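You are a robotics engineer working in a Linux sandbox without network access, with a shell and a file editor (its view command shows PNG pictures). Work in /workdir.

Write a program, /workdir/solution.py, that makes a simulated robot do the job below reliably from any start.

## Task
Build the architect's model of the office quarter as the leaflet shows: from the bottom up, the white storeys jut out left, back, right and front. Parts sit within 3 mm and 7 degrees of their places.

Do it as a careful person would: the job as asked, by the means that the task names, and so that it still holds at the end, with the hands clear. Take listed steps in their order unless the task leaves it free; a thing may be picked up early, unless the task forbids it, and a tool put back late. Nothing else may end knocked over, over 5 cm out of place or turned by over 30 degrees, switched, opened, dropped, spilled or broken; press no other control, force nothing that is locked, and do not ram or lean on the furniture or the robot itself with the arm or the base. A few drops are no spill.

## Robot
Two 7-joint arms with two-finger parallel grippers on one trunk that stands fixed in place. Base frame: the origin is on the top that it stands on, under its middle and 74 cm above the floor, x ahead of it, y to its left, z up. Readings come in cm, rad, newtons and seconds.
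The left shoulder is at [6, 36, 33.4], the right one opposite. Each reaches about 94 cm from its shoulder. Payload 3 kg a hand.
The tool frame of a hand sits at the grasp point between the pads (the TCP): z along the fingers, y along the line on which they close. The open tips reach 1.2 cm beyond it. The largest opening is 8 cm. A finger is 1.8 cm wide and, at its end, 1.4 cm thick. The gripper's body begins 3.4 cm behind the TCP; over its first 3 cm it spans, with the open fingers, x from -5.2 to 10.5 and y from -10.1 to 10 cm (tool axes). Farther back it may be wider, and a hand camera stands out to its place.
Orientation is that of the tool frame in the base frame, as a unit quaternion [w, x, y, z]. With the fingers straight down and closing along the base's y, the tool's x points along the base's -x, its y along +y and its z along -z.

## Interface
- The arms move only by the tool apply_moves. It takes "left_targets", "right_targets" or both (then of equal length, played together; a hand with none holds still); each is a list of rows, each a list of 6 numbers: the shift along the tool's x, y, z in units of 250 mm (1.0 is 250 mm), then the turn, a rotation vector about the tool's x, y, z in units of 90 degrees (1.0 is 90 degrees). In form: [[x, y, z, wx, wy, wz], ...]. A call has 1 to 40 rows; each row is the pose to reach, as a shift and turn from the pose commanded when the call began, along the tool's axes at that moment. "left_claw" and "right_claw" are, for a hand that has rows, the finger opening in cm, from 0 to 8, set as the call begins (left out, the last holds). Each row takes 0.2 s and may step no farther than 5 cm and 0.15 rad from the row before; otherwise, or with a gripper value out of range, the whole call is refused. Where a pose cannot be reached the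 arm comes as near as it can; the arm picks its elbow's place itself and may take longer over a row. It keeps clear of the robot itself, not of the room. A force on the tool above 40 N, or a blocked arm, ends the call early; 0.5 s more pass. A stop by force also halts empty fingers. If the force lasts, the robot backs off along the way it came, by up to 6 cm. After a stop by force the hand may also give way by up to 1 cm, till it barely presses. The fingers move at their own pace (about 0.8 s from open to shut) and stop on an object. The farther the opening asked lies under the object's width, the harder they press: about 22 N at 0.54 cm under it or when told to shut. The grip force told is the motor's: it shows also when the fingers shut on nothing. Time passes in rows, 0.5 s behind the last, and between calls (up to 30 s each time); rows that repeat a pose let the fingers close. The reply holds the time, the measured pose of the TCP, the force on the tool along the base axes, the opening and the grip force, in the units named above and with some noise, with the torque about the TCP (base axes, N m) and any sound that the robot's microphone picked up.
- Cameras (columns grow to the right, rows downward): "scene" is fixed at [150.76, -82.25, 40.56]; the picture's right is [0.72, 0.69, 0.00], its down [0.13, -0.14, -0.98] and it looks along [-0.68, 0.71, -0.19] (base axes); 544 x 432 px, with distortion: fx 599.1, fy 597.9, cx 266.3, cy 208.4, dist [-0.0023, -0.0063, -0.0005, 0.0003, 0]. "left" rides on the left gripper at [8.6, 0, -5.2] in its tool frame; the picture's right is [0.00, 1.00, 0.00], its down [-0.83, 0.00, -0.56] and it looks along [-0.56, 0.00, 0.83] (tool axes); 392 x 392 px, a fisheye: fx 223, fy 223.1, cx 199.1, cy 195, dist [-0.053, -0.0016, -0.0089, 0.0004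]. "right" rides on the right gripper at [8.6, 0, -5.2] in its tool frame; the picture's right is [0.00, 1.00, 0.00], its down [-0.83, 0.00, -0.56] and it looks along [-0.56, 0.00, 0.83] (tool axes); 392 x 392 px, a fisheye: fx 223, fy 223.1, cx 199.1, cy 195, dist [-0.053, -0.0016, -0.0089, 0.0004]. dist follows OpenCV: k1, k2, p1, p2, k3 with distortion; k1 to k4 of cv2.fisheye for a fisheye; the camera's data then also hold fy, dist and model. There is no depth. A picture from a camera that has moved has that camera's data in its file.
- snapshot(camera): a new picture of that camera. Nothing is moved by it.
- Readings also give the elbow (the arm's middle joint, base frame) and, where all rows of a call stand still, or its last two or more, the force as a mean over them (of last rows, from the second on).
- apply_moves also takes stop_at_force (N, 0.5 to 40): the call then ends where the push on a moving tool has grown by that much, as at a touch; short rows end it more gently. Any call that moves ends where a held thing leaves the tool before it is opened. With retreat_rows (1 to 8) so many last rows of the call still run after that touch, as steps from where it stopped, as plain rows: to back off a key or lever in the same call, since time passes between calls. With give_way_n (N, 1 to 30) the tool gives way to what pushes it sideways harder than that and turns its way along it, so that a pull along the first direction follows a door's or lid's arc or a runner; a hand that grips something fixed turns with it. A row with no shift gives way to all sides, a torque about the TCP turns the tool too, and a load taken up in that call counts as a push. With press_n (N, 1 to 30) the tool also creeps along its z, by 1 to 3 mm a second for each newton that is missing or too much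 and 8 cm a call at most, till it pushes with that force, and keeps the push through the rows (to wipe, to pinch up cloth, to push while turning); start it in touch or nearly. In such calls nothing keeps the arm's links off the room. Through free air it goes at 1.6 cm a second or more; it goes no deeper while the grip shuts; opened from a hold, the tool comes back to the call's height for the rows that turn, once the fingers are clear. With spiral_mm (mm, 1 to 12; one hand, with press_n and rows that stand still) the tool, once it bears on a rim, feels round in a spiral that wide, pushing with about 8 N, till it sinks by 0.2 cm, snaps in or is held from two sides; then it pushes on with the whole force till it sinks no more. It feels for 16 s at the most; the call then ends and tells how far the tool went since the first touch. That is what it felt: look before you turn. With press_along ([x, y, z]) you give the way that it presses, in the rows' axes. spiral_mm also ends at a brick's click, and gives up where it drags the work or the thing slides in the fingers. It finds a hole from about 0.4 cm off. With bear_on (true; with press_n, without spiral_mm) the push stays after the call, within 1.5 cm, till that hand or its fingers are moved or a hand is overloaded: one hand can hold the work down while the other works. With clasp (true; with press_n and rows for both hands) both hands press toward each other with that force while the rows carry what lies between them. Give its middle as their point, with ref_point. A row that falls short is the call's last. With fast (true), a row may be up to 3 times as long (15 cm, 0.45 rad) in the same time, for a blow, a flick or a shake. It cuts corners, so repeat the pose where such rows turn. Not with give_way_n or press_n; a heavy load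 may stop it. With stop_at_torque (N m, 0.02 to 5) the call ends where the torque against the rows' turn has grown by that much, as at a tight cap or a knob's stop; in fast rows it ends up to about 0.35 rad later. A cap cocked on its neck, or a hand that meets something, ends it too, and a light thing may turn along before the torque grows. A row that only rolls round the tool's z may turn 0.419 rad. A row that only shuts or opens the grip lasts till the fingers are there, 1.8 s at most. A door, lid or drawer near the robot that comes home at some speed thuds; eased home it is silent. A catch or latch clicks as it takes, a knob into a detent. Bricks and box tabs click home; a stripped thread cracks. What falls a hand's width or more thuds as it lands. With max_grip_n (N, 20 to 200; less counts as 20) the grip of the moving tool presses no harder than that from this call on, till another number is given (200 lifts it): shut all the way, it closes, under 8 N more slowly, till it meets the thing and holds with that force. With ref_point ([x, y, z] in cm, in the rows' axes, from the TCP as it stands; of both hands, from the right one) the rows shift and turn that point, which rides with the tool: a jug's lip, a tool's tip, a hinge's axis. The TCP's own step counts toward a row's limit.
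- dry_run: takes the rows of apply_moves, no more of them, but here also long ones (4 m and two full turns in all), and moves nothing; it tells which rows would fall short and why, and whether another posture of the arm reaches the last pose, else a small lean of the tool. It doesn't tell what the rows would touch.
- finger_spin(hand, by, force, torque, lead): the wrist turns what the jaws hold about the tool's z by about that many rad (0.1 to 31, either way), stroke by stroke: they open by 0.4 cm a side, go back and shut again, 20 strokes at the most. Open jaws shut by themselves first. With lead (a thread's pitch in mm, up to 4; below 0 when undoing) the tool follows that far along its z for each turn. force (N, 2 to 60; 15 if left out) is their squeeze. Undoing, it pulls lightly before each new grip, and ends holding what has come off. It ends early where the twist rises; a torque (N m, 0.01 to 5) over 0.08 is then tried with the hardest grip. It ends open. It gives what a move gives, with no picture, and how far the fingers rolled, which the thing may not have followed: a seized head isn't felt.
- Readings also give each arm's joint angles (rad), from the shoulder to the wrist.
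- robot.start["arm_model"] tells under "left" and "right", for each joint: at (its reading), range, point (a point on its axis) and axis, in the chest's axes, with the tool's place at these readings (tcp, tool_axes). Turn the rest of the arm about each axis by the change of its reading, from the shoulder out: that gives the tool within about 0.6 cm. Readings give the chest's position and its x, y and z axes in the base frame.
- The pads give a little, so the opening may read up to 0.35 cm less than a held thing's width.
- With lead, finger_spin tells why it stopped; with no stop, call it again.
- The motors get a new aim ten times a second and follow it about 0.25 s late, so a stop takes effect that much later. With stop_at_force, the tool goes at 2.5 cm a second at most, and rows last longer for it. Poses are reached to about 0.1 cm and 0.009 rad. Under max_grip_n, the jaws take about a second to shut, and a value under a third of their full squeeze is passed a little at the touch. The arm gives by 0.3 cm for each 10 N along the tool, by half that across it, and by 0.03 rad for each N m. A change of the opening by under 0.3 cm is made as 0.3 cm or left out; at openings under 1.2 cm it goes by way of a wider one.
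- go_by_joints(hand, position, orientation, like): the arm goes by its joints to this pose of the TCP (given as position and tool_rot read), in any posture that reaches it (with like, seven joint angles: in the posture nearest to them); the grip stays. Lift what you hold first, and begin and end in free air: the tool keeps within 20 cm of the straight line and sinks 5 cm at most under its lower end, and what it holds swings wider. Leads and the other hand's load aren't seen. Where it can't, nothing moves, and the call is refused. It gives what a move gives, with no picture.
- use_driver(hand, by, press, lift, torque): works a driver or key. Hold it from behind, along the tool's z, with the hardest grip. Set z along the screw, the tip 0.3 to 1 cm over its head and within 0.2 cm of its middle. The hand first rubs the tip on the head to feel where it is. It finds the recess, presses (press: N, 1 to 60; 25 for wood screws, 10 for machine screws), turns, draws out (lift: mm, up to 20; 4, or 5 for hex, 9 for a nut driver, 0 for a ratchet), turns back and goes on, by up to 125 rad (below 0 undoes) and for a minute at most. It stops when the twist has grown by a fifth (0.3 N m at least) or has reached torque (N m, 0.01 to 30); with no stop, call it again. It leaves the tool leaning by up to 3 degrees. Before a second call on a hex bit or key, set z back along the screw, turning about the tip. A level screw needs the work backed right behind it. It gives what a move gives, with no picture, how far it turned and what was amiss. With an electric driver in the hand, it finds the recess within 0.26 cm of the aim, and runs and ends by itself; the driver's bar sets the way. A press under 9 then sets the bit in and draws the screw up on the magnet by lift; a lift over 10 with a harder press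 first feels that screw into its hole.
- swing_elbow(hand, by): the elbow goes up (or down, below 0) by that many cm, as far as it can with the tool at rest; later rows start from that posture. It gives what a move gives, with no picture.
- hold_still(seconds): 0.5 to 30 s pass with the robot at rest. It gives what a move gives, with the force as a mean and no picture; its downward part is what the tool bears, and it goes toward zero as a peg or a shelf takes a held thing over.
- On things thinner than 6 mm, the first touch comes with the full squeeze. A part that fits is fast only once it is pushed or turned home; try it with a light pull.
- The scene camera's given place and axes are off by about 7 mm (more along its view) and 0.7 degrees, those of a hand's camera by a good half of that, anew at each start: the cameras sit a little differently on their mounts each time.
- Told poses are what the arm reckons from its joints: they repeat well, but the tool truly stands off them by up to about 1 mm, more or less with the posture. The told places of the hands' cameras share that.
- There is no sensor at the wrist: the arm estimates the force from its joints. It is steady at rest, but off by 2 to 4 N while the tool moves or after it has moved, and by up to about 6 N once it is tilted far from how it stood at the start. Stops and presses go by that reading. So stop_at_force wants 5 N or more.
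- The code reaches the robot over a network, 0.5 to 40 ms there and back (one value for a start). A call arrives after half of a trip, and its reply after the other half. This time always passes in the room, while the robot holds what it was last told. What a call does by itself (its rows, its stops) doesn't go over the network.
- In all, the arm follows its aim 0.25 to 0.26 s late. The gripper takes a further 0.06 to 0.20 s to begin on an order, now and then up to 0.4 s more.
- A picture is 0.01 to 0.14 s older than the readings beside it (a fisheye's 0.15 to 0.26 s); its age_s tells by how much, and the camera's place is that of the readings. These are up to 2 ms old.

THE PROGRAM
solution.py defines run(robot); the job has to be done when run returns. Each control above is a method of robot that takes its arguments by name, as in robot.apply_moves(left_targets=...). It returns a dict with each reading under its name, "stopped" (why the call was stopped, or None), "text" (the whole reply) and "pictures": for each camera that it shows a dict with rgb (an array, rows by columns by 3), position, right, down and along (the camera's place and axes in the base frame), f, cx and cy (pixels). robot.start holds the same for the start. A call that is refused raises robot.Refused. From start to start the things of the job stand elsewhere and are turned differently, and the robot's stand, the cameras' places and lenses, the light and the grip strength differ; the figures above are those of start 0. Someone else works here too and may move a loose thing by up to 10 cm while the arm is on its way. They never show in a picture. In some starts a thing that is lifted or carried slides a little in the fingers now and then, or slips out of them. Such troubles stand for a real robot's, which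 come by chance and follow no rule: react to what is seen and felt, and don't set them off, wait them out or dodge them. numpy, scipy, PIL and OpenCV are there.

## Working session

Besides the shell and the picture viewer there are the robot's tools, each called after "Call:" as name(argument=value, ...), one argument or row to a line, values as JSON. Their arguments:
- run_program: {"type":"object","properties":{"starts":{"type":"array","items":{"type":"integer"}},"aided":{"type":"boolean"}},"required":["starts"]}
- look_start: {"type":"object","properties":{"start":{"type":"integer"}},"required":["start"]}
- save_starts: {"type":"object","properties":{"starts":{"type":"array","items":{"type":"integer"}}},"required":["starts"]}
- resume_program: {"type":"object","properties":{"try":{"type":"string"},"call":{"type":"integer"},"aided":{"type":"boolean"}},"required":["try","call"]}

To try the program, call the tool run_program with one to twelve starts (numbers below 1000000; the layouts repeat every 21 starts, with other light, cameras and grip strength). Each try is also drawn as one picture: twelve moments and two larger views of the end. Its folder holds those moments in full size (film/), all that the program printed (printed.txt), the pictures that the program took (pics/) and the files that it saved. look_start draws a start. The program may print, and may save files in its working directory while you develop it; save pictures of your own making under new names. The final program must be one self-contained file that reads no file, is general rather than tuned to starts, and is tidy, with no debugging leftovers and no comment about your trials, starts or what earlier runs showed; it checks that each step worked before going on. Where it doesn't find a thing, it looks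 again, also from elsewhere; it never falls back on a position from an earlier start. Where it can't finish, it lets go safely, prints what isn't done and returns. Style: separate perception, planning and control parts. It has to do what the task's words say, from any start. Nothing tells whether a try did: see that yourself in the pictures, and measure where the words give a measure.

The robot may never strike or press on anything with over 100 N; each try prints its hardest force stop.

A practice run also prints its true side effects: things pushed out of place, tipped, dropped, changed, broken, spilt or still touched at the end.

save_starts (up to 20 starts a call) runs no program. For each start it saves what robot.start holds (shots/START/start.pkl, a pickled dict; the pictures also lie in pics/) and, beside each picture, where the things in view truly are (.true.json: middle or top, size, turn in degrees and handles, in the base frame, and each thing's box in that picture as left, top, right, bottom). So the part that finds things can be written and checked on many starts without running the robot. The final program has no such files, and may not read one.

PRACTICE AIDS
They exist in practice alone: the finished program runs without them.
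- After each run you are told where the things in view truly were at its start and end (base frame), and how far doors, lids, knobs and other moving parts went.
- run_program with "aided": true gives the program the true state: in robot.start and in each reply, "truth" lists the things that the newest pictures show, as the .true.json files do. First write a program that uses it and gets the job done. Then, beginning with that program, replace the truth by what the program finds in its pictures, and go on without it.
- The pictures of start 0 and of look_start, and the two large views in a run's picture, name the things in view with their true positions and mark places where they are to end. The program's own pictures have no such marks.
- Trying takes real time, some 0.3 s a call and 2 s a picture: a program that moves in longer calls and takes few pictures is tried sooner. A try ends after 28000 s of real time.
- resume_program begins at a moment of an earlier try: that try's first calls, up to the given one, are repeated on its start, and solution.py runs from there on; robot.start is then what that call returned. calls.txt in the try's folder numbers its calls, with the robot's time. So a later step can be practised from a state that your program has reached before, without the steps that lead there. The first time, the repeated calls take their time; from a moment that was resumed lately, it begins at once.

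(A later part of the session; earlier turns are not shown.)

```bash
cd /workdir && cat src/3_perception.py | head -420
```

```text
# ======================================================================================
# Perception
# ======================================================================================

# The hand camera as built, in the tool frame; its columns are right, down and along.
CAMERA_MOUNT = pose((8.6, 0, -5.2), turn(EY, -34.25) @ turn(EZ, 90))
EDGE_DIRECTIONS = 8
FOCAL_LENGTH = 223
SURE, DOUBTFUL = 0.44, 0.22
TONE_AXES = np.array([[1 / 3, 1 / 3, 1 / 3], [0.5, 0, -0.5], [-0.5, 1, -0.5]], np.float32)
PAINT_TONES = np.array(list(PAINTS.values()), np.float32)
PAINT_SPREADS = np.c_[np.full(len(PAINTS), 0.5),
                      0.07 + 0.15 * np.hypot(PAINT_TONES[:, 1], PAINT_TONES[:, 2]),
                      0.022 + 0.15 * np.hypot(PAINT_TONES[:, 1], PAINT_TONES[:, 2])].astype(np.float32)
PAINT_SPREADS[PAINT_INDEX["mirror"]] *= 1.6


def colour_tones(rgb):
    """Brightness, warmth and greenness on a log scale, where a change of light is only a shift."""
    return np.log(np.asarray(rgb, np.float32) + 8) @ TONE_AXES.T


def paint_match(tones, paints):
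    """How well tones agree with paints, from 0 to 1."""
    return np.exp(-0.5 * np.sum(((tones - PAINT_TONES[paints]) / PAINT_SPREADS[paints]) ** 2, -1))


def finger_solids(opening, margin=0.0):
    """The two fingers in the tool frame, each as pad, slanted shank and root."""
    solids = []
    for side in (-1, 1):
        def layer(z, inner, outer, half):
            return [(x * (half + margin), side * (opening / 2 + y), z)
                    for x in (-1, 1) for y in (inner, outer + margin)]
        solids.append(Solid(layer(1.22 + margin, 0, 1.42, 0.9) + layer(-0.6 - margin, 0, 1.5, 0.92)))
        solids.append(Solid(layer(-0.5, 0.9 - margin, 1.5, 0.95) + layer(-2.2, 1.3 - margin, 2.62, 1.05)))
        solids.append(Solid(layer(-2.1, 1.0 - margin, 2.62, 1.05) + layer(-3.5, 1.0 - margin, 2.62, 1.05)))
    return solids


class Camera:
    """What is learned about a hand's camera: its true seat on the mount and its white."""

    def __init__(self):
        self.correction = np.eye(4)
        self.white = None

    def take_white(self, plinth, views):
        """Takes the plinth's grey as the colour that the paints are told against."""
        spots = transform(plinth, PLINTH.spot_points[PLINTH.spot_paints == PAINT_INDEX["grey"]])
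        views = [view for view in views if view.camera is self]
        tones = [view.sample(view.raw_tones, view.project(spots)[None])[0][view.sees(spots)] for view in views]
        self.white = np.median(np.vstack(tones), axis=0)
        for view in views:
            view.paint_maps.clear()


class View:
    """One picture of a hand camera, with its lens and the hand's own outline."""

    def __init__(self, picture, camera, tool, opening):
        self.camera, self.tool = camera, tool
        self.rgb = cv2.GaussianBlur(picture["rgb"].astype(np.float32), (0, 0), 0.6)
        self.raw_tones = colour_tones(cv2.GaussianBlur(self.rgb, (0, 0), 0.5))
        self.focal = np.array([picture["f"], picture["fy"]])
        self.middle = np.array([picture["cx"], picture["cy"]])
        self.distortion = np.asarray(picture["dist"], float)
        axes = Rotation.from_matrix(np.c_[picture["right"], picture["down"], picture["along"]]).as_matrix()
        self.told = pose(tool[:3, 3], axes @ CAMERA_MOUNT[:3, :3].T) @ CAMERA_MOUNT
        own = finger_solids(opening, 0.12) + [Solid.box((-2.6, -10.3, -10), (2.6, 10.3, -3.25))]
        self.blockers = [solid.placed(tool) for solid in own]
        self.paint_maps = {}
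        if camera.white is None:
            pixels = self.raw_tones[40:250, 60:330].reshape(-1, 3)
            camera.white = np.median(pixels[pixels[:, 0] > np.percentile(pixels[:, 0], 80)], axis=0)

    @property
    def frame(self):
        return self.told @ self.camera.correction

    @property
    def eye(self):
        return self.frame[:3, 3]

    def project(self, points):
        frame = self.frame
        local = (points - frame[:3, 3]) @ frame[:3, :3]
        off_axis = np.hypot(local[..., 0], local[..., 1]) + 1e-9
        angle = np.arctan2(off_axis, local[..., 2]).clip(0, 1.3)
        square, k = angle * angle, self.distortion
        bent = angle * (1 + square * (k[0] + square * (k[1] + square * (k[2] + square * k[3]))))
        return self.middle + self.focal * local[..., :2] * (bent / off_axis)[..., None]

    def covers(self, pixels, margin=4):
        size = np.array(self.rgb.shape[1::-1]) - 1
        inside = np.all((pixels > margin) & (pixels < size - margin), axis=-1)
        return inside & (np.linalg.norm((pixels - self.middle) / self.focal, axis=-1) < 0.96 - margin / self.focal[0])

    def sees(self, points, solids=()):
        seen = self.covers(self.project(points))
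        if seen.any():
            eye, middle = self.eye, points.mean(0)
            spread, ray = np.linalg.norm(points - middle, axis=1).max(), middle - eye
            solids = [*self.blockers, *solids]
            offsets = np.array([solid.centre for solid in solids]) - eye
            aside = np.linalg.norm(offsets - np.clip(offsets @ ray / (ray @ ray), 0, 1)[:, None] * ray, axis=1)
            for solid, gap in zip(solids, aside):
                if gap < solid.radius + spread:
                    seen &= ~solid.hides(eye, points)
        return seen

    @staticmethod
    def sample(image, pixels):
        pixels = pixels.astype(np.float32)
        return cv2.remap(image, pixels[..., 0], pixels[..., 1], cv2.INTER_LINEAR, borderMode=cv2.BORDER_REPLICATE)

    def tones(self, pixels):
        return self.sample(self.raw_tones, pixels) - self.camera.white

    @cached_property
    def edge_field(self):
        """Edge clarity per pixel, and the cosine and sine of twice the edge normal's angle."""
        dx, dy = (cv2.Sobel(self.rgb, -1, *order, ksize=1) for order in ((1, 0), (0, 1)))
        xx, yy, xy = (dx * dx).sum(2), (dy * dy).sum(2), (dx * dy).sum(2)
        square = (xx + yy) / (0.03 * self.rgb.sum(2) + 5) ** 2
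        return square / (square + 1), (xx - yy) / (xx + yy + 1e-6), 2 * xy / (xx + yy + 1e-6)

    @cached_property
    def edge_maps(self):
        """How clear an edge lies near each pixel, for each of several directions."""
        clarity, cosine, sine = self.edge_field
        maps = [clarity * (cosine * np.cos(angle) + sine * np.sin(angle)).clip(0) ** 2
                for angle in np.arange(EDGE_DIRECTIONS, dtype=np.float32) * 2 * np.pi / EDGE_DIRECTIONS]
        return np.array([255 * cv2.GaussianBlur(cv2.dilate(m, np.ones((2, 2))), (0, 0), 1.0) for m in maps], np.uint8)

    def paint_map(self, paint):
        if paint not in self.paint_maps:
            self.paint_maps[paint] = (255 * np.sqrt(paint_match(self.raw_tones - self.camera.white, paint))).astype(np.uint8)
        return self.paint_maps[paint]

    def seed_map(self, shape):
        """High where the shape's paint is ringed by edges of all directions."""
        blur = 5 * shape.solids[0].radius
        clarity, cosine, sine = self.edge_field
        clarity, cosine, sine = (cv2.GaussianBlur(clarity * part, (0, 0), blur) for part in (1, cosine, sine))
        paint = cv2.GaussianBlur((self.paint_map(shape.main_paint) / np.float32(255)) ** 2, (0, 0), blur / 2)
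        return paint * np.sqrt((clarity - np.hypot(cosine, sine) - 0.02).clip(0))


def outline_samples(shape, eye):
    """Samples along the outlines of a shape's rounded solids, as seen from an eye in its frame."""
    rows = []
    for corners, paint, weight in shape.outlines:
        middle = corners.mean(0)
        ahead = unit(middle - eye)
        basis = rotation_onto(EZ, ahead)
        local = (corners - eye) @ basis
        flat = (local[:, :2] / local[:, 2:] * np.linalg.norm(middle - eye)).astype(np.float32)
        loop = cv2.convexHull(flat, returnPoints=False)[:, 0]
        loop = np.r_[loop, loop[0]]
        arc = np.r_[0, np.cumsum(np.linalg.norm(np.diff(flat[loop], axis=0), axis=1))]
        count = max(6, int(arc[-1] / shape.spacing))
        at = (np.arange(count) + 0.5) * arc[-1] / count
        points, before, after = (np.stack([np.interp((at + step) % arc[-1], arc, corners[loop, axis])
                                           for axis in range(3)], 1) for step in (0, -0.06, 0.06))
        tangents = unit(after - before)
        inward = unit(np.cross(tangents, points - eye))
        inward *= 2 * np.sum(inward * (middle - points), 1, keepdims=True)
        free = ~shape.buried(points - 0.06 * unit(inward), 0.0)
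        paints = np.tile([paint, UNKNOWN_PAINT], (count, 1))
        rows.append([column[free] for column in
                     (points, tangents, np.stack([inward, inward], 1), paints, np.full(count, weight))])
    return rows


def edge_samples(shape, eye):
    """Points, tangents, face vectors, paints and weights of the edges that face an eye in the shape's frame.

    Edges count less where they are foreshortened, crowded by the next one or alike on both sides.
    """
    facing = np.einsum("nfk,nk->nf", shape.edge_normals, eye - shape.edge_points) > 0
    paints = np.where(facing, shape.edge_paints, UNKNOWN_PAINT)
    shown = facing.any(1)
    rows = [[column[shown] for column in
             (shape.edge_points, shape.edge_tangents, shape.edge_across, paints, shape.edge_weights)]]
    columns = [np.concatenate(column) for column in zip(*rows, *outline_samples(shape, eye))]
    lifted = columns[0] + 0.05 * unit(eye - columns[0])
    clear = ~np.any([solid.hides(eye, lifted) for solid in shape.solids], axis=0)
    points, tangents, across, paints, weights = (column[clear] for column in columns)
    scale = FOCAL_LENGTH / np.linalg.norm(points - eye, axis=1)
    aside = np.cross(tangents, unit(points - eye))
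    widths = np.abs(np.einsum("nfk,nk->nf", across, unit(aside))) * scale[:, None]
    weights = weights * np.clip(np.linalg.norm(aside, axis=1) * scale * shape.spacing / 2.5, 0, 1)
    weights *= np.clip(np.where(paints != UNKNOWN_PAINT, widths, 9).min(1) / 2 - 0.4, 0.15, 1)
    weights *= np.where(paints[:, 0] == paints[:, 1], 0.3, 1)
    return points, tangents, across, paints, weights


def spot_weights(shape, eye):
    """How squarely each painted spot faces an eye in the shape's frame."""
    facing = np.sum(shape.spot_normals * unit(eye - shape.spot_points), 1).clip(0)
    return facing * ~np.any([solid.hides(eye, shape.spot_points) for solid in shape.solids], axis=0)


# Edge samples matched in a picture: pixels per cm across the edge, how far off the edge was found
# (pixels), how clear it was (0 to 1) and how much the sample counts.
Matches = namedtuple("Matches", "points gradients offsets clarity weights")


def match_edges(shape, frame, view, solids, reach):
    """Looks across each visible edge of the shape, up to reach pixels, for the picture's edge."""
    points, tangents, across, paints, weights = edge_samples(shape, transform(inverse(frame), view.eye))
    points = transform(frame, points)
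    seen = view.sees(points, solids) if len(points) else np.zeros(0, bool)
    if seen.sum() < 3:
        return None
    points, paints, weights = points[seen], paints[seen], weights[seen]
    tangents, across = tangents[seen] @ frame[:3, :3].T, across[seen] @ frame[:3, :3].T
    pixels = view.project(points)
    jacobian = (view.project(points[:, None] + 0.01 * np.eye(3)) - pixels[:, None]) / 0.01
    run = unit(np.einsum("nk,nkp->np", tangents, jacobian))
    normal = run[:, ::-1] * [1, -1]
    gradients = np.einsum("nkp,np->nk", jacobian, normal)
    widths = np.einsum("nfk,nk->nf", across, gradients)
    known = paints != UNKNOWN_PAINT

    steps = np.arange(-reach - 2, reach + 3)
    line = pixels[:, None] + steps[:, None] * normal[:, None]
    profile = sum(view.sample(view.rgb, line + shift * run[:, None]) for shift in (-1.0, 0.0, 1.0)) / 3
    slope = np.linalg.norm(profile[:, 2:] - profile[:, :-2], axis=2)
    contrast = slope / (0.03 * profile[:, 1:-1].sum(2) + 5)
    before, here, after = slope[:, :-2], slope[:, 1:-1], slope[:, 2:]
    clarity = (contrast ** 2 / (contrast ** 2 + 1))[:, 1:-1] * ((here >= before) & (here > after))
    tones = view.tones(line)
    for face in range(2):
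        beside = np.where((widths[:, face] > 0)[:, None, None], tones[:, 4:], tones[:, :-4])
        beyond = np.where((widths[:, face] > 0)[:, None, None], tones[:, :-4], tones[:, 4:])
        inner, outer = (paint_match(side, paints[:, face, None]) for side in (beside, beyond))
        agreement = (0.15 + 0.85 * np.sqrt(inner)) * np.clip(1 + inner - outer, 0.3, 1)
        clarity = clarity * np.where(known[:, face, None], agreement, 1) ** (1 / known.sum(1))[:, None]
    best = np.argmax(clarity * np.exp(-0.5 * (steps[2:-2] / (0.6 * reach)) ** 2), axis=1)
    rows = np.arange(len(best))
    before, here, after = before[rows, best], here[rows, best], after[rows, best]
    offsets = steps[2:-2][best] + np.clip(0.5 * (after - before) / (2 * here - before - after + 1e-6), -0.5, 0.5)
    return Matches(points, gradients, offsets, clarity[rows, best], weights)


def twist_rows(matches, centre):
    return np.c_[matches.gradients, np.cross(matches.points - centre, matches.gradients)]


def robust_weights(matches, residuals, scale):
    return matches.weights * matches.clarity / (1 + (residuals / scale) ** 2) ** 2 / (2 * scale) ** 2


def belief(shift, spin, axes=np.eye(3)):
    """The information matrix of a pose known to shift (cm) and spin (degrees), each per axis or for all."""
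    basis = np.kron(np.eye(2), axes)
    spreads = np.r_[np.broadcast_to(shift, 3), np.radians(np.broadcast_to(spin, 3))]
    return basis @ np.diag(spreads ** -2.0) @ basis.T


Fit = namedtuple("Fit", "frame score edges colour seen information")


def judge(shape, frame, views, solids):
    """How much of the shape's edges and paints the views show at this pose, and how much they could."""
    found = possible = painted = spots = 0.0
    for view in views:
        matches = match_edges(shape, frame, view, solids, 2)
        if matches is None:
            continue
        found += np.sum(matches.weights * matches.clarity * np.exp(-0.5 * (matches.offsets / 0.9) ** 2))
        possible += matches.weights.sum()
        points = transform(frame, shape.spot_points)
        facing = spot_weights(shape, transform(inverse(frame), view.eye)) * view.sees(points, solids)
        painted += facing @ paint_match(view.tones(view.project(points)[None])[0], shape.spot_paints) ** 0.5
        spots += facing.sum()
    edges, colour = found / (possible + 2), painted / (spots + 1e-6)
    return Fit(frame, edges * np.sqrt(colour), edges, colour, possible, None)


def fit(shape, frame, views, solids, prior, reaches=(6, 4, 3, 2, 2), expected=None):
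    """Moves a shape's pose onto the edges in the views, held by a prior about the expected pose."""
    expected = frame if expected is None else expected
    information = prior
    for reach in reaches:
        found = [m for m in (match_edges(shape, frame, view, solids, reach) for view in views) if m is not None]
        if not found:
            break
        matches = Matches(*(np.concatenate(column) for column in zip(*found)))
        centre = transform(frame, shape.centre)
        rows, pull = twist_rows(matches, centre), twist_between(frame, expected, shape.centre)
        twist = np.zeros(6)
        for scale in np.geomspace(reach, reach / 3.5, 4):
            weighted = rows.T * robust_weights(matches, matches.offsets - rows @ twist, scale)
            information = weighted @ rows + prior
            twist = np.linalg.solve(information, weighted @ matches.offsets + prior @ pull)
        frame = twisted(frame, twist, centre)
    return judge(shape, frame, views, solids)._replace(information=information)


def calibrate(plinth, views, solids):
    """Finds each camera's seat on its mount, and the plinth's pose, from views of the plinth.

    Each view may stand off by a little on its own, as the arm's told poses do.
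    """
    cameras = list(dict.fromkeys(view.camera for view in views))
    size = 6 + 6 * len(cameras) + 3 * len(views)
    prior = np.diag(np.r_[np.diag(belief((5, 5, 0.1), (0.1, 0.1, 10))),
                          np.tile(np.diag(belief(0.4, 0.5)), len(cameras)), np.full(3 * len(views), 0.04 ** -2)])
    total = np.zeros(size)
    for reach in (9, 7, 5, 3, 2, 2):
        found = []
        for index, view in enumerate(views):
            matches = match_edges(PLINTH, shifted(plinth, total[size - 3 * (index + 1):][:3]), view, solids, reach)
            if matches is None:
                continue
            rows = np.zeros((len(matches.points), size))
            rows[:, :6] = twist_rows(matches, plinth[:3, 3])
            first = 6 + 6 * cameras.index(view.camera)
            rows[:, first:first + 6] = -twist_rows(matches, view.eye) @ np.kron(np.eye(2), view.frame[:3, :3])
            rows[:, size - 3 * (index + 1):][:, :3] = matches.gradients
            found.append((*matches, rows))
        *columns, rows = (np.concatenate(column) for column in zip(*found))
        matches, step = Matches(*columns), np.zeros(size)
        for scale in np.geomspace(reach, reach / 3.5, 4):
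            weighted = rows.T * robust_weights(matches, matches.offsets - rows @ step, scale)
            step = np.linalg.solve(weighted @ rows + prior, weighted @ matches.offsets - prior @ total)
        total += step
        plinth = twisted(plinth, step[:6], plinth[:3, 3])
        for index, camera in enumerate(cameras):
            camera.correction = camera.correction @ twisted(np.eye(4), step[6 + 6 * index:][:6], np.zeros(3))
    return plinth


def draw(weights, count):
    """Indices of count samples, spread over the weights."""
    total = np.cumsum(weights + 1e-9)
    return np.searchsorted(total, (np.arange(count) + 0.5) / count * total[-1])


@lru_cache(maxsize=None)
def template(shape, direction):
    """A fixed number of edge points, tangents, spots and paints, as seen from a direction in the shape's frame."""
    eye = shape.anchor + unit(direction) * (20 + shape.radius)
    points, tangents, _, _, weights = edge_samples(shape, eye)
    edges, spots = draw(weights, 48 + 4 * int(shape.radius)), draw(spot_weights(shape, eye), 16 + 2 * int(shape.radius))
    return points[edges] - shape.anchor, tangents[edges], shape.spot_points[spots] - shape.anchor, shape.spot_paints[spots]


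def rate_poses(shape, rotations, anchors, views):
    """Rough scores, by rotation and anchor place, of the shape in the views. The places lie close together."""
    middle = anchors.mean(0)
    edges = colour = 0.0
    for view in views:
        directions = np.rint(4 * unit(view.eye - middle) @ rotations).astype(int)
        points, tangents, spots, paints = map(np.array, zip(*(template(shape, tuple(d)) for d in directions.tolist())))
        points, tangents, spots = (vectors @ rotations.transpose(0, 2, 1) for vectors in (points, tangents, spots))
        pixels = view.project(middle + points)
        run = view.project(middle + points + 0.05 * tangents) - pixels
        layers = np.rint(np.arctan2(-run[..., 0], run[..., 1]) / np.pi * EDGE_DIRECTIONS).astype(int) % EDGE_DIRECTIONS
        height, width = view.rgb.shape[:2]
        shifts = np.rint(view.project(anchors) - view.project(middle)).astype(int) @ [1, width]

        def mean_of(maps, layers, pixels):
            shown = view.covers(pixels, 10)
            index = np.where(shown, layers * height * width + np.rint(pixels).astype(int) @ [1, width], 0)
            values = maps.take(index[..., None] + shifts, mode="clip").astype(np.float32)
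            return np.einsum("rm,rmn->rn", (shown / (shown.sum(1, keepdims=True) + 5) / 255).astype(np.float32), values)

        used, paint_layers = np.unique(paints, return_inverse=True)
        edges = edges + mean_of(view.edge_maps, layers, pixels)
        colour = colour + mean_of(np.array([view.paint_map(paint) for paint in used]),
                                  paint_layers.reshape(paints.shape), view.project(middle + spots))
    return edges * colour / len(views) ** 2


def best_poses(shape, rotations, middles, reach, step, views):
    """For each rotation the best score and anchor place, out of squares of places about the middles."""
    squares = [grid(middle, reach, step) for middle in middles]
    scores = np.hstack([rate_poses(shape, rotations, square, views) for square in squares])
    return scores.max(1), np.vstack(squares)[scores.argmax(1)]


def anchored(shape, anchor, rotation):
    return pose(anchor - rotation @ shape.anchor, rotation)


@lru_cache(maxsize=None)
def rest_rotations(shape):
    """Rotations in which a part may lie about: on any face or, if it is round, with its axis any way."""
    step = np.degrees(0.6 / shape.radius)
    if shape.is_round:
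        step *= 1 if shape.is_peg else 2
        return np.vstack([yaws(step / max(np.sin(np.radians(lean)), 0.01)) @ turn(EX, lean)
                          for lean in np.arange(0, 181, 15 if shape.is_peg else 30)])
    faces = [np.eye(3), turn(EX, 180), turn(EX, 90), turn(EY, 90), turn(EY, -90)][:4 if shape.symmetry < 4 else 3]
    return np.vstack([yaws(step, end=360 / (shape.symmetry if index < 2 else 1)) @ face for index, face in enumerate(faces)])


def lookalikes(shape, frame):
    """The poses that leave the shape's main body where it is but its studs and sockets elsewhere."""
    if shape.is_round:
        turns = [turn(EX, 180)]
    else:
        turns = [turn(EX, 180)] + [turn(EY, 180), turn(EZ, 180)] * (shape.symmetry == 1)
    return [frame @ anchored(shape, shape.anchor, rotation) for rotation in turns]


def best_views(views, point, solids, count):
    """The nearest views that show a point, from places that are not all alike."""
    views = [view for view in views if view.covers(view.project(point), 25) and view.sees(point[None], solids)[0]]
    chosen = []
    while views and len(chosen) < count:
        def cost(view):
            ray = view.eye - point
            alike = max([np.exp(-degrees_between(ray, other.eye - point) / 12) for other in chosen], default=0)
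            return np.linalg.norm(ray) * (1 + alike) / max(unit(ray)[2], 0.1)
        chosen.append(min(views, key=cost))
```

```bash
cd /workdir && sed -n 20,85p src/2_kit.py; tail -n +421 src/3_perception.py
```

```text
# A place to pinch a part. For a round part closing is None: any direction across its axis.
# The pads' middles may stay short of the point by each of the setbacks.
Grip = namedtuple("Grip", "point closing width cost setbacks")


class Shape:
    """A rigid thing: convex solids, edges and outlines to look for, painted spots and grips.

    Each edge sample holds, for the two faces that meet there, the normal, the paint and a vector
    across the face to its next feature.
    """

    def __init__(self, name, symmetry=1, spacing=0.4):
        self.name, self.symmetry, self.spacing = name, symmetry, spacing
        self.solids, self.outlines, self.grips, self.skin_rows = [], [], [], []
        self.edge_rows, self.spot_rows = [], []

    @property
    def is_round(self):
        return self.symmetry == 0

    @property
    def is_peg(self):
        return self.is_round and bool(np.ptp(self.corners[:, 2]) > np.ptp(self.corners[:, 0]))

    def along(self, start, end, margin=0.25):
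        length = np.linalg.norm(np.subtract(end, start))
        count = max(1, int(round((length - 2 * margin) / self.spacing)))
        steps = (margin + (np.arange(count) + 0.5) / count * (length - 2 * margin)) / length
        return np.asarray(start) + steps[:, None] * np.subtract(end, start)

    def add_edge(self, points, tangent, normals, across, paints, weight=1.0):
        paints = [PAINT_INDEX[paint] for paint in paints]
        self.edge_rows += [(point, tangent, normals, across, paints, weight) for point in points]

    def add_spots(self, points, normal, paint):
        self.spot_rows += [(point, normal, PAINT_INDEX[paint]) for point in points]

    def add_box(self, low, high, paint, glazed=0.0, spots=True):
        """A box. Up to the height that is glazed, only a narrow rim of its sides has the paint."""
        low, high = np.array(low, float), np.array(high, float)
        self.solids.append(Solid.box(low, high))
        size, axes = high - low, np.eye(3)
        for (a, b), side_a, side_b in itertools.product([(0, 1), (0, 2), (1, 2)], (-1, 1), (-1, 1)):
            run = 3 - a - b
            start = low.copy()
            start[a], start[b] = (low, high)[side_a > 0][a], (low, high)[side_b > 0][b]
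            for point in self.along(start, start + axes[run] * size[run], min(0.25, size[run] / 4)):
                rim = 0.28 if glazed and point[2] <= glazed else np.inf
                across = [-side_b * axes[b] * min(rim, size[b]), -side_a * axes[a] * min(rim if b < 2 else np.inf, size[a])]
                self.add_edge([point], axes[run], [side_a * axes[a], side_b * axes[b]], across, [paint, paint])
        for axis, side in itertools.product(range(3 if spots else 0), (-1, 1)):
            shares = [(np.arange(n) + 0.5) / n for n in np.clip(np.round(size / 1.1), 1, 6)]
            shares[axis] = [float(side > 0)]
            points = low + size * list(itertools.product(*shares))
            self.add_spots(points[(axis == 2) | (points[:, 2] > glazed)], side * axes[axis], paint)

    def add_round(self, profile, paint, weight=1.0, sides=32):
        """A convex body of revolution about z, from (radius, height) pairs."""
        self.solids.append(Solid.lathe(profile))
        self.outlines.append((Solid.lathe(profile, sides).corners, PAINT_INDEX[paint], weight))
        closed = [(0, profile[0][1])] + list(profile) + [(0, profile[-1][1])]
        for (r0, z0), (r1, z1) in zip(closed, closed[1:]):
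            self.skin_rows += [(r0, 0, z) for z in np.arange(z0, z1, 0.5)]
            radius = (r0 + r1) / 2 if z0 != z1 else 0.7 * max(r0, r1)
        views.remove(chosen[-1])
    return chosen


LEANS = np.array([np.eye(3)] + [turn((np.cos(a), np.sin(a), 0), lean) for lean, count in ((8, 6), (16, 10), (24, 12))
                                for a in np.arange(count) * 2 * np.pi / count])


def plausibility(shape, frame, solids):
    """Near 1 where a part rests on something, less where it would float or cut into things."""
    gap = Body(solids + TABLE.solids).distances(transform(frame, shape.skin)).min()
    floating, cutting = max(gap - 0.1, 0), max(-gap - 0.1, 0)
    return (0.5 + 0.5 * np.exp(-(floating / 0.4) ** 2)) * np.exp(-(cutting / 0.6) ** 2)


def levelled(shape, frame):
    """The pose turned so that the part lies on a face or stands, if it nearly does; else None."""
    axis = 2 if shape.is_round else np.abs(frame[2, :3]).argmax()
    up = frame[:3, axis] * np.sign(frame[2, axis])
    if degrees_between(up, EZ) > (30 if shape.is_round else 8):
        return None
    return anchored(shape, transform(frame, shape.anchor), rotation_onto(up, EZ) @ frame[:3, :3])


def settle(shape, frame, views, solids, reaches=(4, 3, 2, 2)):
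    """Fits a loose part, both freely and as resting on what is under it, and takes the likelier."""
    def rated(result, bonus=1.0):
        return result._replace(score=result.score * plausibility(shape, result.frame, solids) * bonus)

    fits = [rated(fit(shape, frame, views, solids, belief(0.7, 12), reaches))]
    level = levelled(shape, fits[0].frame)
    for start, lean in [(fits[0].frame, 5)] + [(level, 0.1)] * (level is not None):
        grounds = [0, BOARD_TOP, BOARD_TOP + PLINTH_TOP] + [RACK_TOP - TREE_DEPTH] * (shape.is_peg and start is level)
        rise = min(np.subtract(grounds, transform(start, shape.skin)[:, 2].min()), key=abs)
        if abs(rise) < 0.5:
            resting = fit(shape, raised(start, rise), views, solids, belief((0.7, 0.7, 0.03), (lean, lean, 12)), (3, 2))
            fits.append(rated(resting, 1.06 if start is level else 1.02))
    return max(fits, key=lambda result: result.score)


def distinct_best(shape, rotations, scores, degrees, count):
    """Indices of the best scores, with rotations that differ by so much, or give another outline."""
    scores, least = scores.copy(), max(0.06, 0.8 * scores.max())
    while count > 0 and scores.max() > least:
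        index, count = scores.argmax(), count - 1
        yield index
        cosines = np.einsum("rij,ij->rj", rotations, rotations[index])
        scores[(cosines[:, 2] if shape.is_round else np.abs(cosines).min(1)) > np.cos(np.radians(degrees))] = 0


def guesses(shape, seed, views):
    """Likely poses of a part whose anchor lies near a seed point, the best first."""
    rotations = rest_rotations(shape)
    scores, anchors = best_poses(shape, rotations, [seed + EZ * z for z in (-0.9, 0, 0.9)], 1.5, 0.3, views[:3])
    for index in distinct_best(shape, rotations, scores, 30, 3):
        turned = np.vstack([LEANS @ turn(EZ, yaw) @ rotations[index] for yaw in (-6, 0, 6)])
        levels = [anchors[index] + EZ * z for z in (-0.6, -0.3, 0, 0.3, 0.6)]
        fine, places = best_poses(shape, turned, levels, 0.45, 0.15, views[:3])
        for best in distinct_best(shape, turned, fine, 10, 3):
            yield anchored(shape, places[best], turned[best])


def examine(shape, seed, views, solids):
    """The best fit of a part whose anchor lies near a seed point."""
    views = best_views(views, seed + EZ, solids, 4)
    fits = []
    for frame in guesses(shape, seed, views) if len(views) > 1 else ():
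        fits.append(settle(shape, frame, views, solids))
        best = max(fits, key=lambda result: result.score)
        if best.score > SURE + (0.25 if shape.is_peg else 0.05) or best.score < DOUBTFUL - 0.2 + 0.06 * min(len(fits), 4):
            break
    if not fits or best.score < DOUBTFUL / 2:
        return None
    flipped = [settle(shape, frame, views, solids, (2,)) for frame in lookalikes(shape, best.frame)]
    return max([best, *flipped], key=lambda result: result.score * (1.05 if result.frame[2, 2] > 0.8 else 1))


class Search:
    """Looks for parts at the points of a space, in a set of views."""

    def __init__(self, views, points):
        self.views, self.points = views, points
        self.sights = []
        for view in views:
            near = np.flatnonzero(unit(view.eye - points)[:, 2] > 0.7)
            near = near[view.sees(points[near])]
            weights = np.linalg.norm(points[near] - view.eye, axis=1) ** -4.0
            self.sights.append((near, np.rint(view.project(points[near])).astype(int), weights))

    def promise(self, shape):
        total, weight = np.zeros((2, len(self.points)))
        for view, (near, pixels, weights) in zip(self.views, self.sights):
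            total[near] += weights * view.seed_map(shape)[pixels[:, 1], pixels[:, 0]]
            weight[near] += weights
        return total / (weight + 40.0 ** -4)

    def find(self, shape, count, solids):
        """The best poses of up to count parts of a kind, outside of the solids of what is known."""
        promise = self.promise(shape)
        index = np.flatnonzero(promise > 0.25 * promise.max())
        promise, points = promise[index], self.points[index]
        for solid in solids:
            promise[solid.distance(points) < 0.3] = 0
        found = []
        for _ in range(12 + 6 * count):
            if not promise.any() or sum(result.score > SURE for result in found) >= count:
                break
            seed = points[promise.argmax()]
            promise[np.abs(points - seed).max(1) < 1.6] = 0
            result = examine(shape, seed, self.views, solids)
            if result is None or result.score < DOUBTFUL:
                continue
            rivals = [other for other in found if same_place(shape, result.frame, other.frame)]
            if all(result.score > other.score for other in rivals):
                found = [other for other in found if not any(other is rival for rival in rivals)] + [result]
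            if result.score > SURE:
                promise[shape.solids[0].distance(transform(inverse(result.frame), points)) < 1.0] = 0
        return sorted(found, key=lambda result: -result.score)[:count]


def same_place(shape, frame, other):
    """Whether two parts of a kind would cut into each other."""
    core = shape.anchor + 0.6 * (shape.solids[0].corners - shape.anchor)
    return shape.solids[0].distance(transform(inverse(other) @ frame, core)).min() < 0


def scan(shape, rotations, middle, reach, views, solids, prior):
    """The best fit of a large thing whose anchor lies at the height of a middle, and within reach of it."""
    scores, anchors = best_poses(shape, rotations, grid(middle, reach, 3.0), 1.2, 0.6, views)
    fits = [fit(shape, anchored(shape, anchors[index], rotations[index]), views, solids, prior, (8, 6, 4, 3, 2, 2))
            for index in np.argsort(-scores)[:6]]
    return max(fits, key=lambda result: result.score)


class Thing:
    """A shape at a pose, with the score of the fit that put it there."""

    def __init__(self, shape, frame, score=SURE):
        self.shape, self.score = shape, score
        self.move_to(frame)

    def move_to(self, frame):
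        self.frame, self.body = frame, self.shape.body.placed(frame)
        self.centre = transform(frame, self.shape.centre)


class World:
    """What is known of the things on the table: the layout, the loose parts and the model so far."""

    def __init__(self):
        self.board = self.leaflet = self.plinth = None
        self.loose, self.seated = [], {}

    @property
    def fixtures(self):
        return [thing for thing in (self.board, self.leaflet, self.plinth) if thing] + list(self.seated.values())

    def solids(self, without=None):
        return [solid for thing in self.fixtures + self.loose if thing is not without for solid in thing.body.solids]

    def place(self, index):
        return self.plinth.frame @ STEPS[index].place

    def find_layout(self, views, middle):
        """Finds the plinth, the board and the leaflet in pictures from high up. Tells whether it did."""
        level = belief((3, 3, 0.05), (0.1, 0.1, 5))
        plinth = scan(PLINTH, yaws(3), (*middle, BOARD_TOP + PLINTH.anchor[2]), (15, 24), views, [], level)
        if plinth.score < DOUBTFUL:
            return False
        self.plinth = Thing(PLINTH, plinth.frame)
        for camera in {view.camera for view in views}:
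            camera.take_white(plinth.frame, views)
        across = np.vstack([yaws(1.5, 66, 115), yaws(1.5, -114, -65)])
        board = scan(BOARD, across, (*self.plinth.centre[:2], BOARD.anchor[2]), (9, 15), views, self.plinth.body.solids, level)
        self.board = Thing(BOARD, board.frame)
        behind = self.board.centre * (1, 1, 0) + (-24, 0, LEAFLET_FOOT)
        leaflet = scan(LEAFLET, yaws(2, 60, 121) @ LEAFLET_LEAN, behind, (9, 27), views, [], belief((3, 3, 0.1), (1, 1, 5)))
        self.leaflet = Thing(LEAFLET, leaflet.frame)
        return min(board.score, leaflet.score) > DOUBTFUL / 2

    def calibrate(self, views):
        self.plinth.move_to(calibrate(self.plinth.frame, views, []))
        for camera in {view.camera for view in views}:
            camera.take_white(self.plinth.frame, views)

    def track_layout(self, views):
        for thing, lean in ((self.board, 0.1), (self.leaflet, 1.0)):
            prior = belief((0.5, 0.5, 0.05), (lean, lean, 1))
            thing.move_to(fit(thing.shape, thing.frame, views, self.solids(thing), prior, (5, 3, 2)).frame)

    def move_plinth(self, frame):
        change = frame @ inverse(self.plinth.frame)
        for thing in [self.plinth, *self.seated.values()]:
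            thing.move_to(change @ thing.frame)

    def track_plinth(self, views, hiding=()):
        """Refits the plinth, and the model with it. Tells whether it is still there."""
        level = pose((*self.plinth.frame[:2, 3], BOARD_TOP), turn(EZ, heading(self.plinth.frame[:3, 0])))
        result = fit(PLINTH, level, views, self.solids(self.plinth) + list(hiding), belief((0.4, 0.4, 0.08), (0.12, 0.12, 1.5)))
        if result.score > DOUBTFUL:
            self.move_plinth(result.frame)
        return result.score > DOUBTFUL

    def find_plinth(self, views):
        middle = (*self.plinth.frame[:2, 3], BOARD_TOP + PLINTH.anchor[2])
        result = scan(PLINTH, yaws(3), middle, 12, views, [], belief((3, 3, 0.05), (0.1, 0.1, 5)))
        if result.score > DOUBTFUL:
            self.move_plinth(result.frame)
        return self.track_plinth(views)

    def track(self, thing, views, hiding=(), slack=0.3):
        """Refits a part that is thought not to have moved."""
        lean = 4 if thing.shape.is_peg else 1.5
        prior = belief((slack, slack, 0.06), (lean, lean, 5))
        return fit(thing.shape, thing.frame, views, self.solids(thing) + list(hiding), prior)

    def track_loose(self, views, target=None):
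        """Refits the loose parts that the views show well, and returns those that are gone, after dropping them."""
        gone = []
        for thing in self.loose:
            near = [view for view in best_views(views, thing.centre, self.solids(thing), 3)
                    if np.linalg.norm(view.eye - thing.centre) < 27]
            if thing is target:
                near = views
            if near:
                result = self.track(thing, near)
                if result.score < min(0.55 * thing.score, DOUBTFUL) and (thing is target or result.seen > 15):
                    gone.append(thing)
                elif thing is target or result.score > 0.85 * thing.score:
                    thing.move_to(result.frame)
        self.loose = [thing for thing in self.loose if thing not in gone]
        return gone

    def missing(self, held=()):
        """How many parts of each kind are not accounted for."""
        known = [thing.shape for thing in [*self.loose, *self.seated.values(), *held]]
        return {shape: count - known.count(shape) for shape, count in KIT.items() if count > known.count(shape)}

    def aim(self, index):
        """Where to seat a step's part: at its place, but within the play of its socket on the carrier."""
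        step, place = STEPS[index], self.place(index)
        if step.carrier is None:
            return place
        carrier = self.seated[step.carrier].frame
        offset = (carrier[:3, 3] - self.place(step.carrier)[:3, 3]) * (1, 1, 0)
        play = 0.0 if step.shape.is_peg else 0.04
        return shifted(place, unit(offset) * max(np.linalg.norm(offset) - play, 0))

    def misfit(self, index, frame):
        """How far, in cm and degrees, a pose is from a step's place."""
        shape, place = STEPS[index].shape, self.place(index)
        distance = np.linalg.norm(transform(frame, shape.centre) - transform(place, shape.centre))
        if shape.is_round:
            return distance, degrees_between(frame[:3, 2], place[:3, 2])
        return distance, np.degrees(Rotation.from_matrix((inverse(frame) @ place @ shape.symmetries)[:, :3, :3]).magnitude().min())


def measure_held(shape, expected, views, solids, height_known=False):
    """Fits a part between the fingers. It may have slid or swung there since it was at the expected pose."""
    tool = views[-1].tool
    axes = tool[:3, :3]
    prior = belief((0.15, 0.05, 0.08), (1.5, 2.5, 1.5), axes) + belief((9, 9, 0.02 if height_known else 9), 90)
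    steady = fit(shape, expected, views, solids, prior, (5, 3, 2, 2))
    if height_known:
        return steady
    loose = belief((0.6, 0.05, 0.6), (1.5, 12, 1.5), axes)
    starts = [twisted(expected, np.r_[-drop * EZ, np.radians(swing) * axes[:, 1]], tool[:3, 3])
              for drop in (0, 0.4, 0.8) for swing in (0, -12, 12)]
    slid = max((fit(shape, start, views, solids, loose, (7, 4, 3, 2, 2), expected) for start in starts), key=lambda result: result.score)
    return slid if slid.score > 1.12 * steady.score else steady
```

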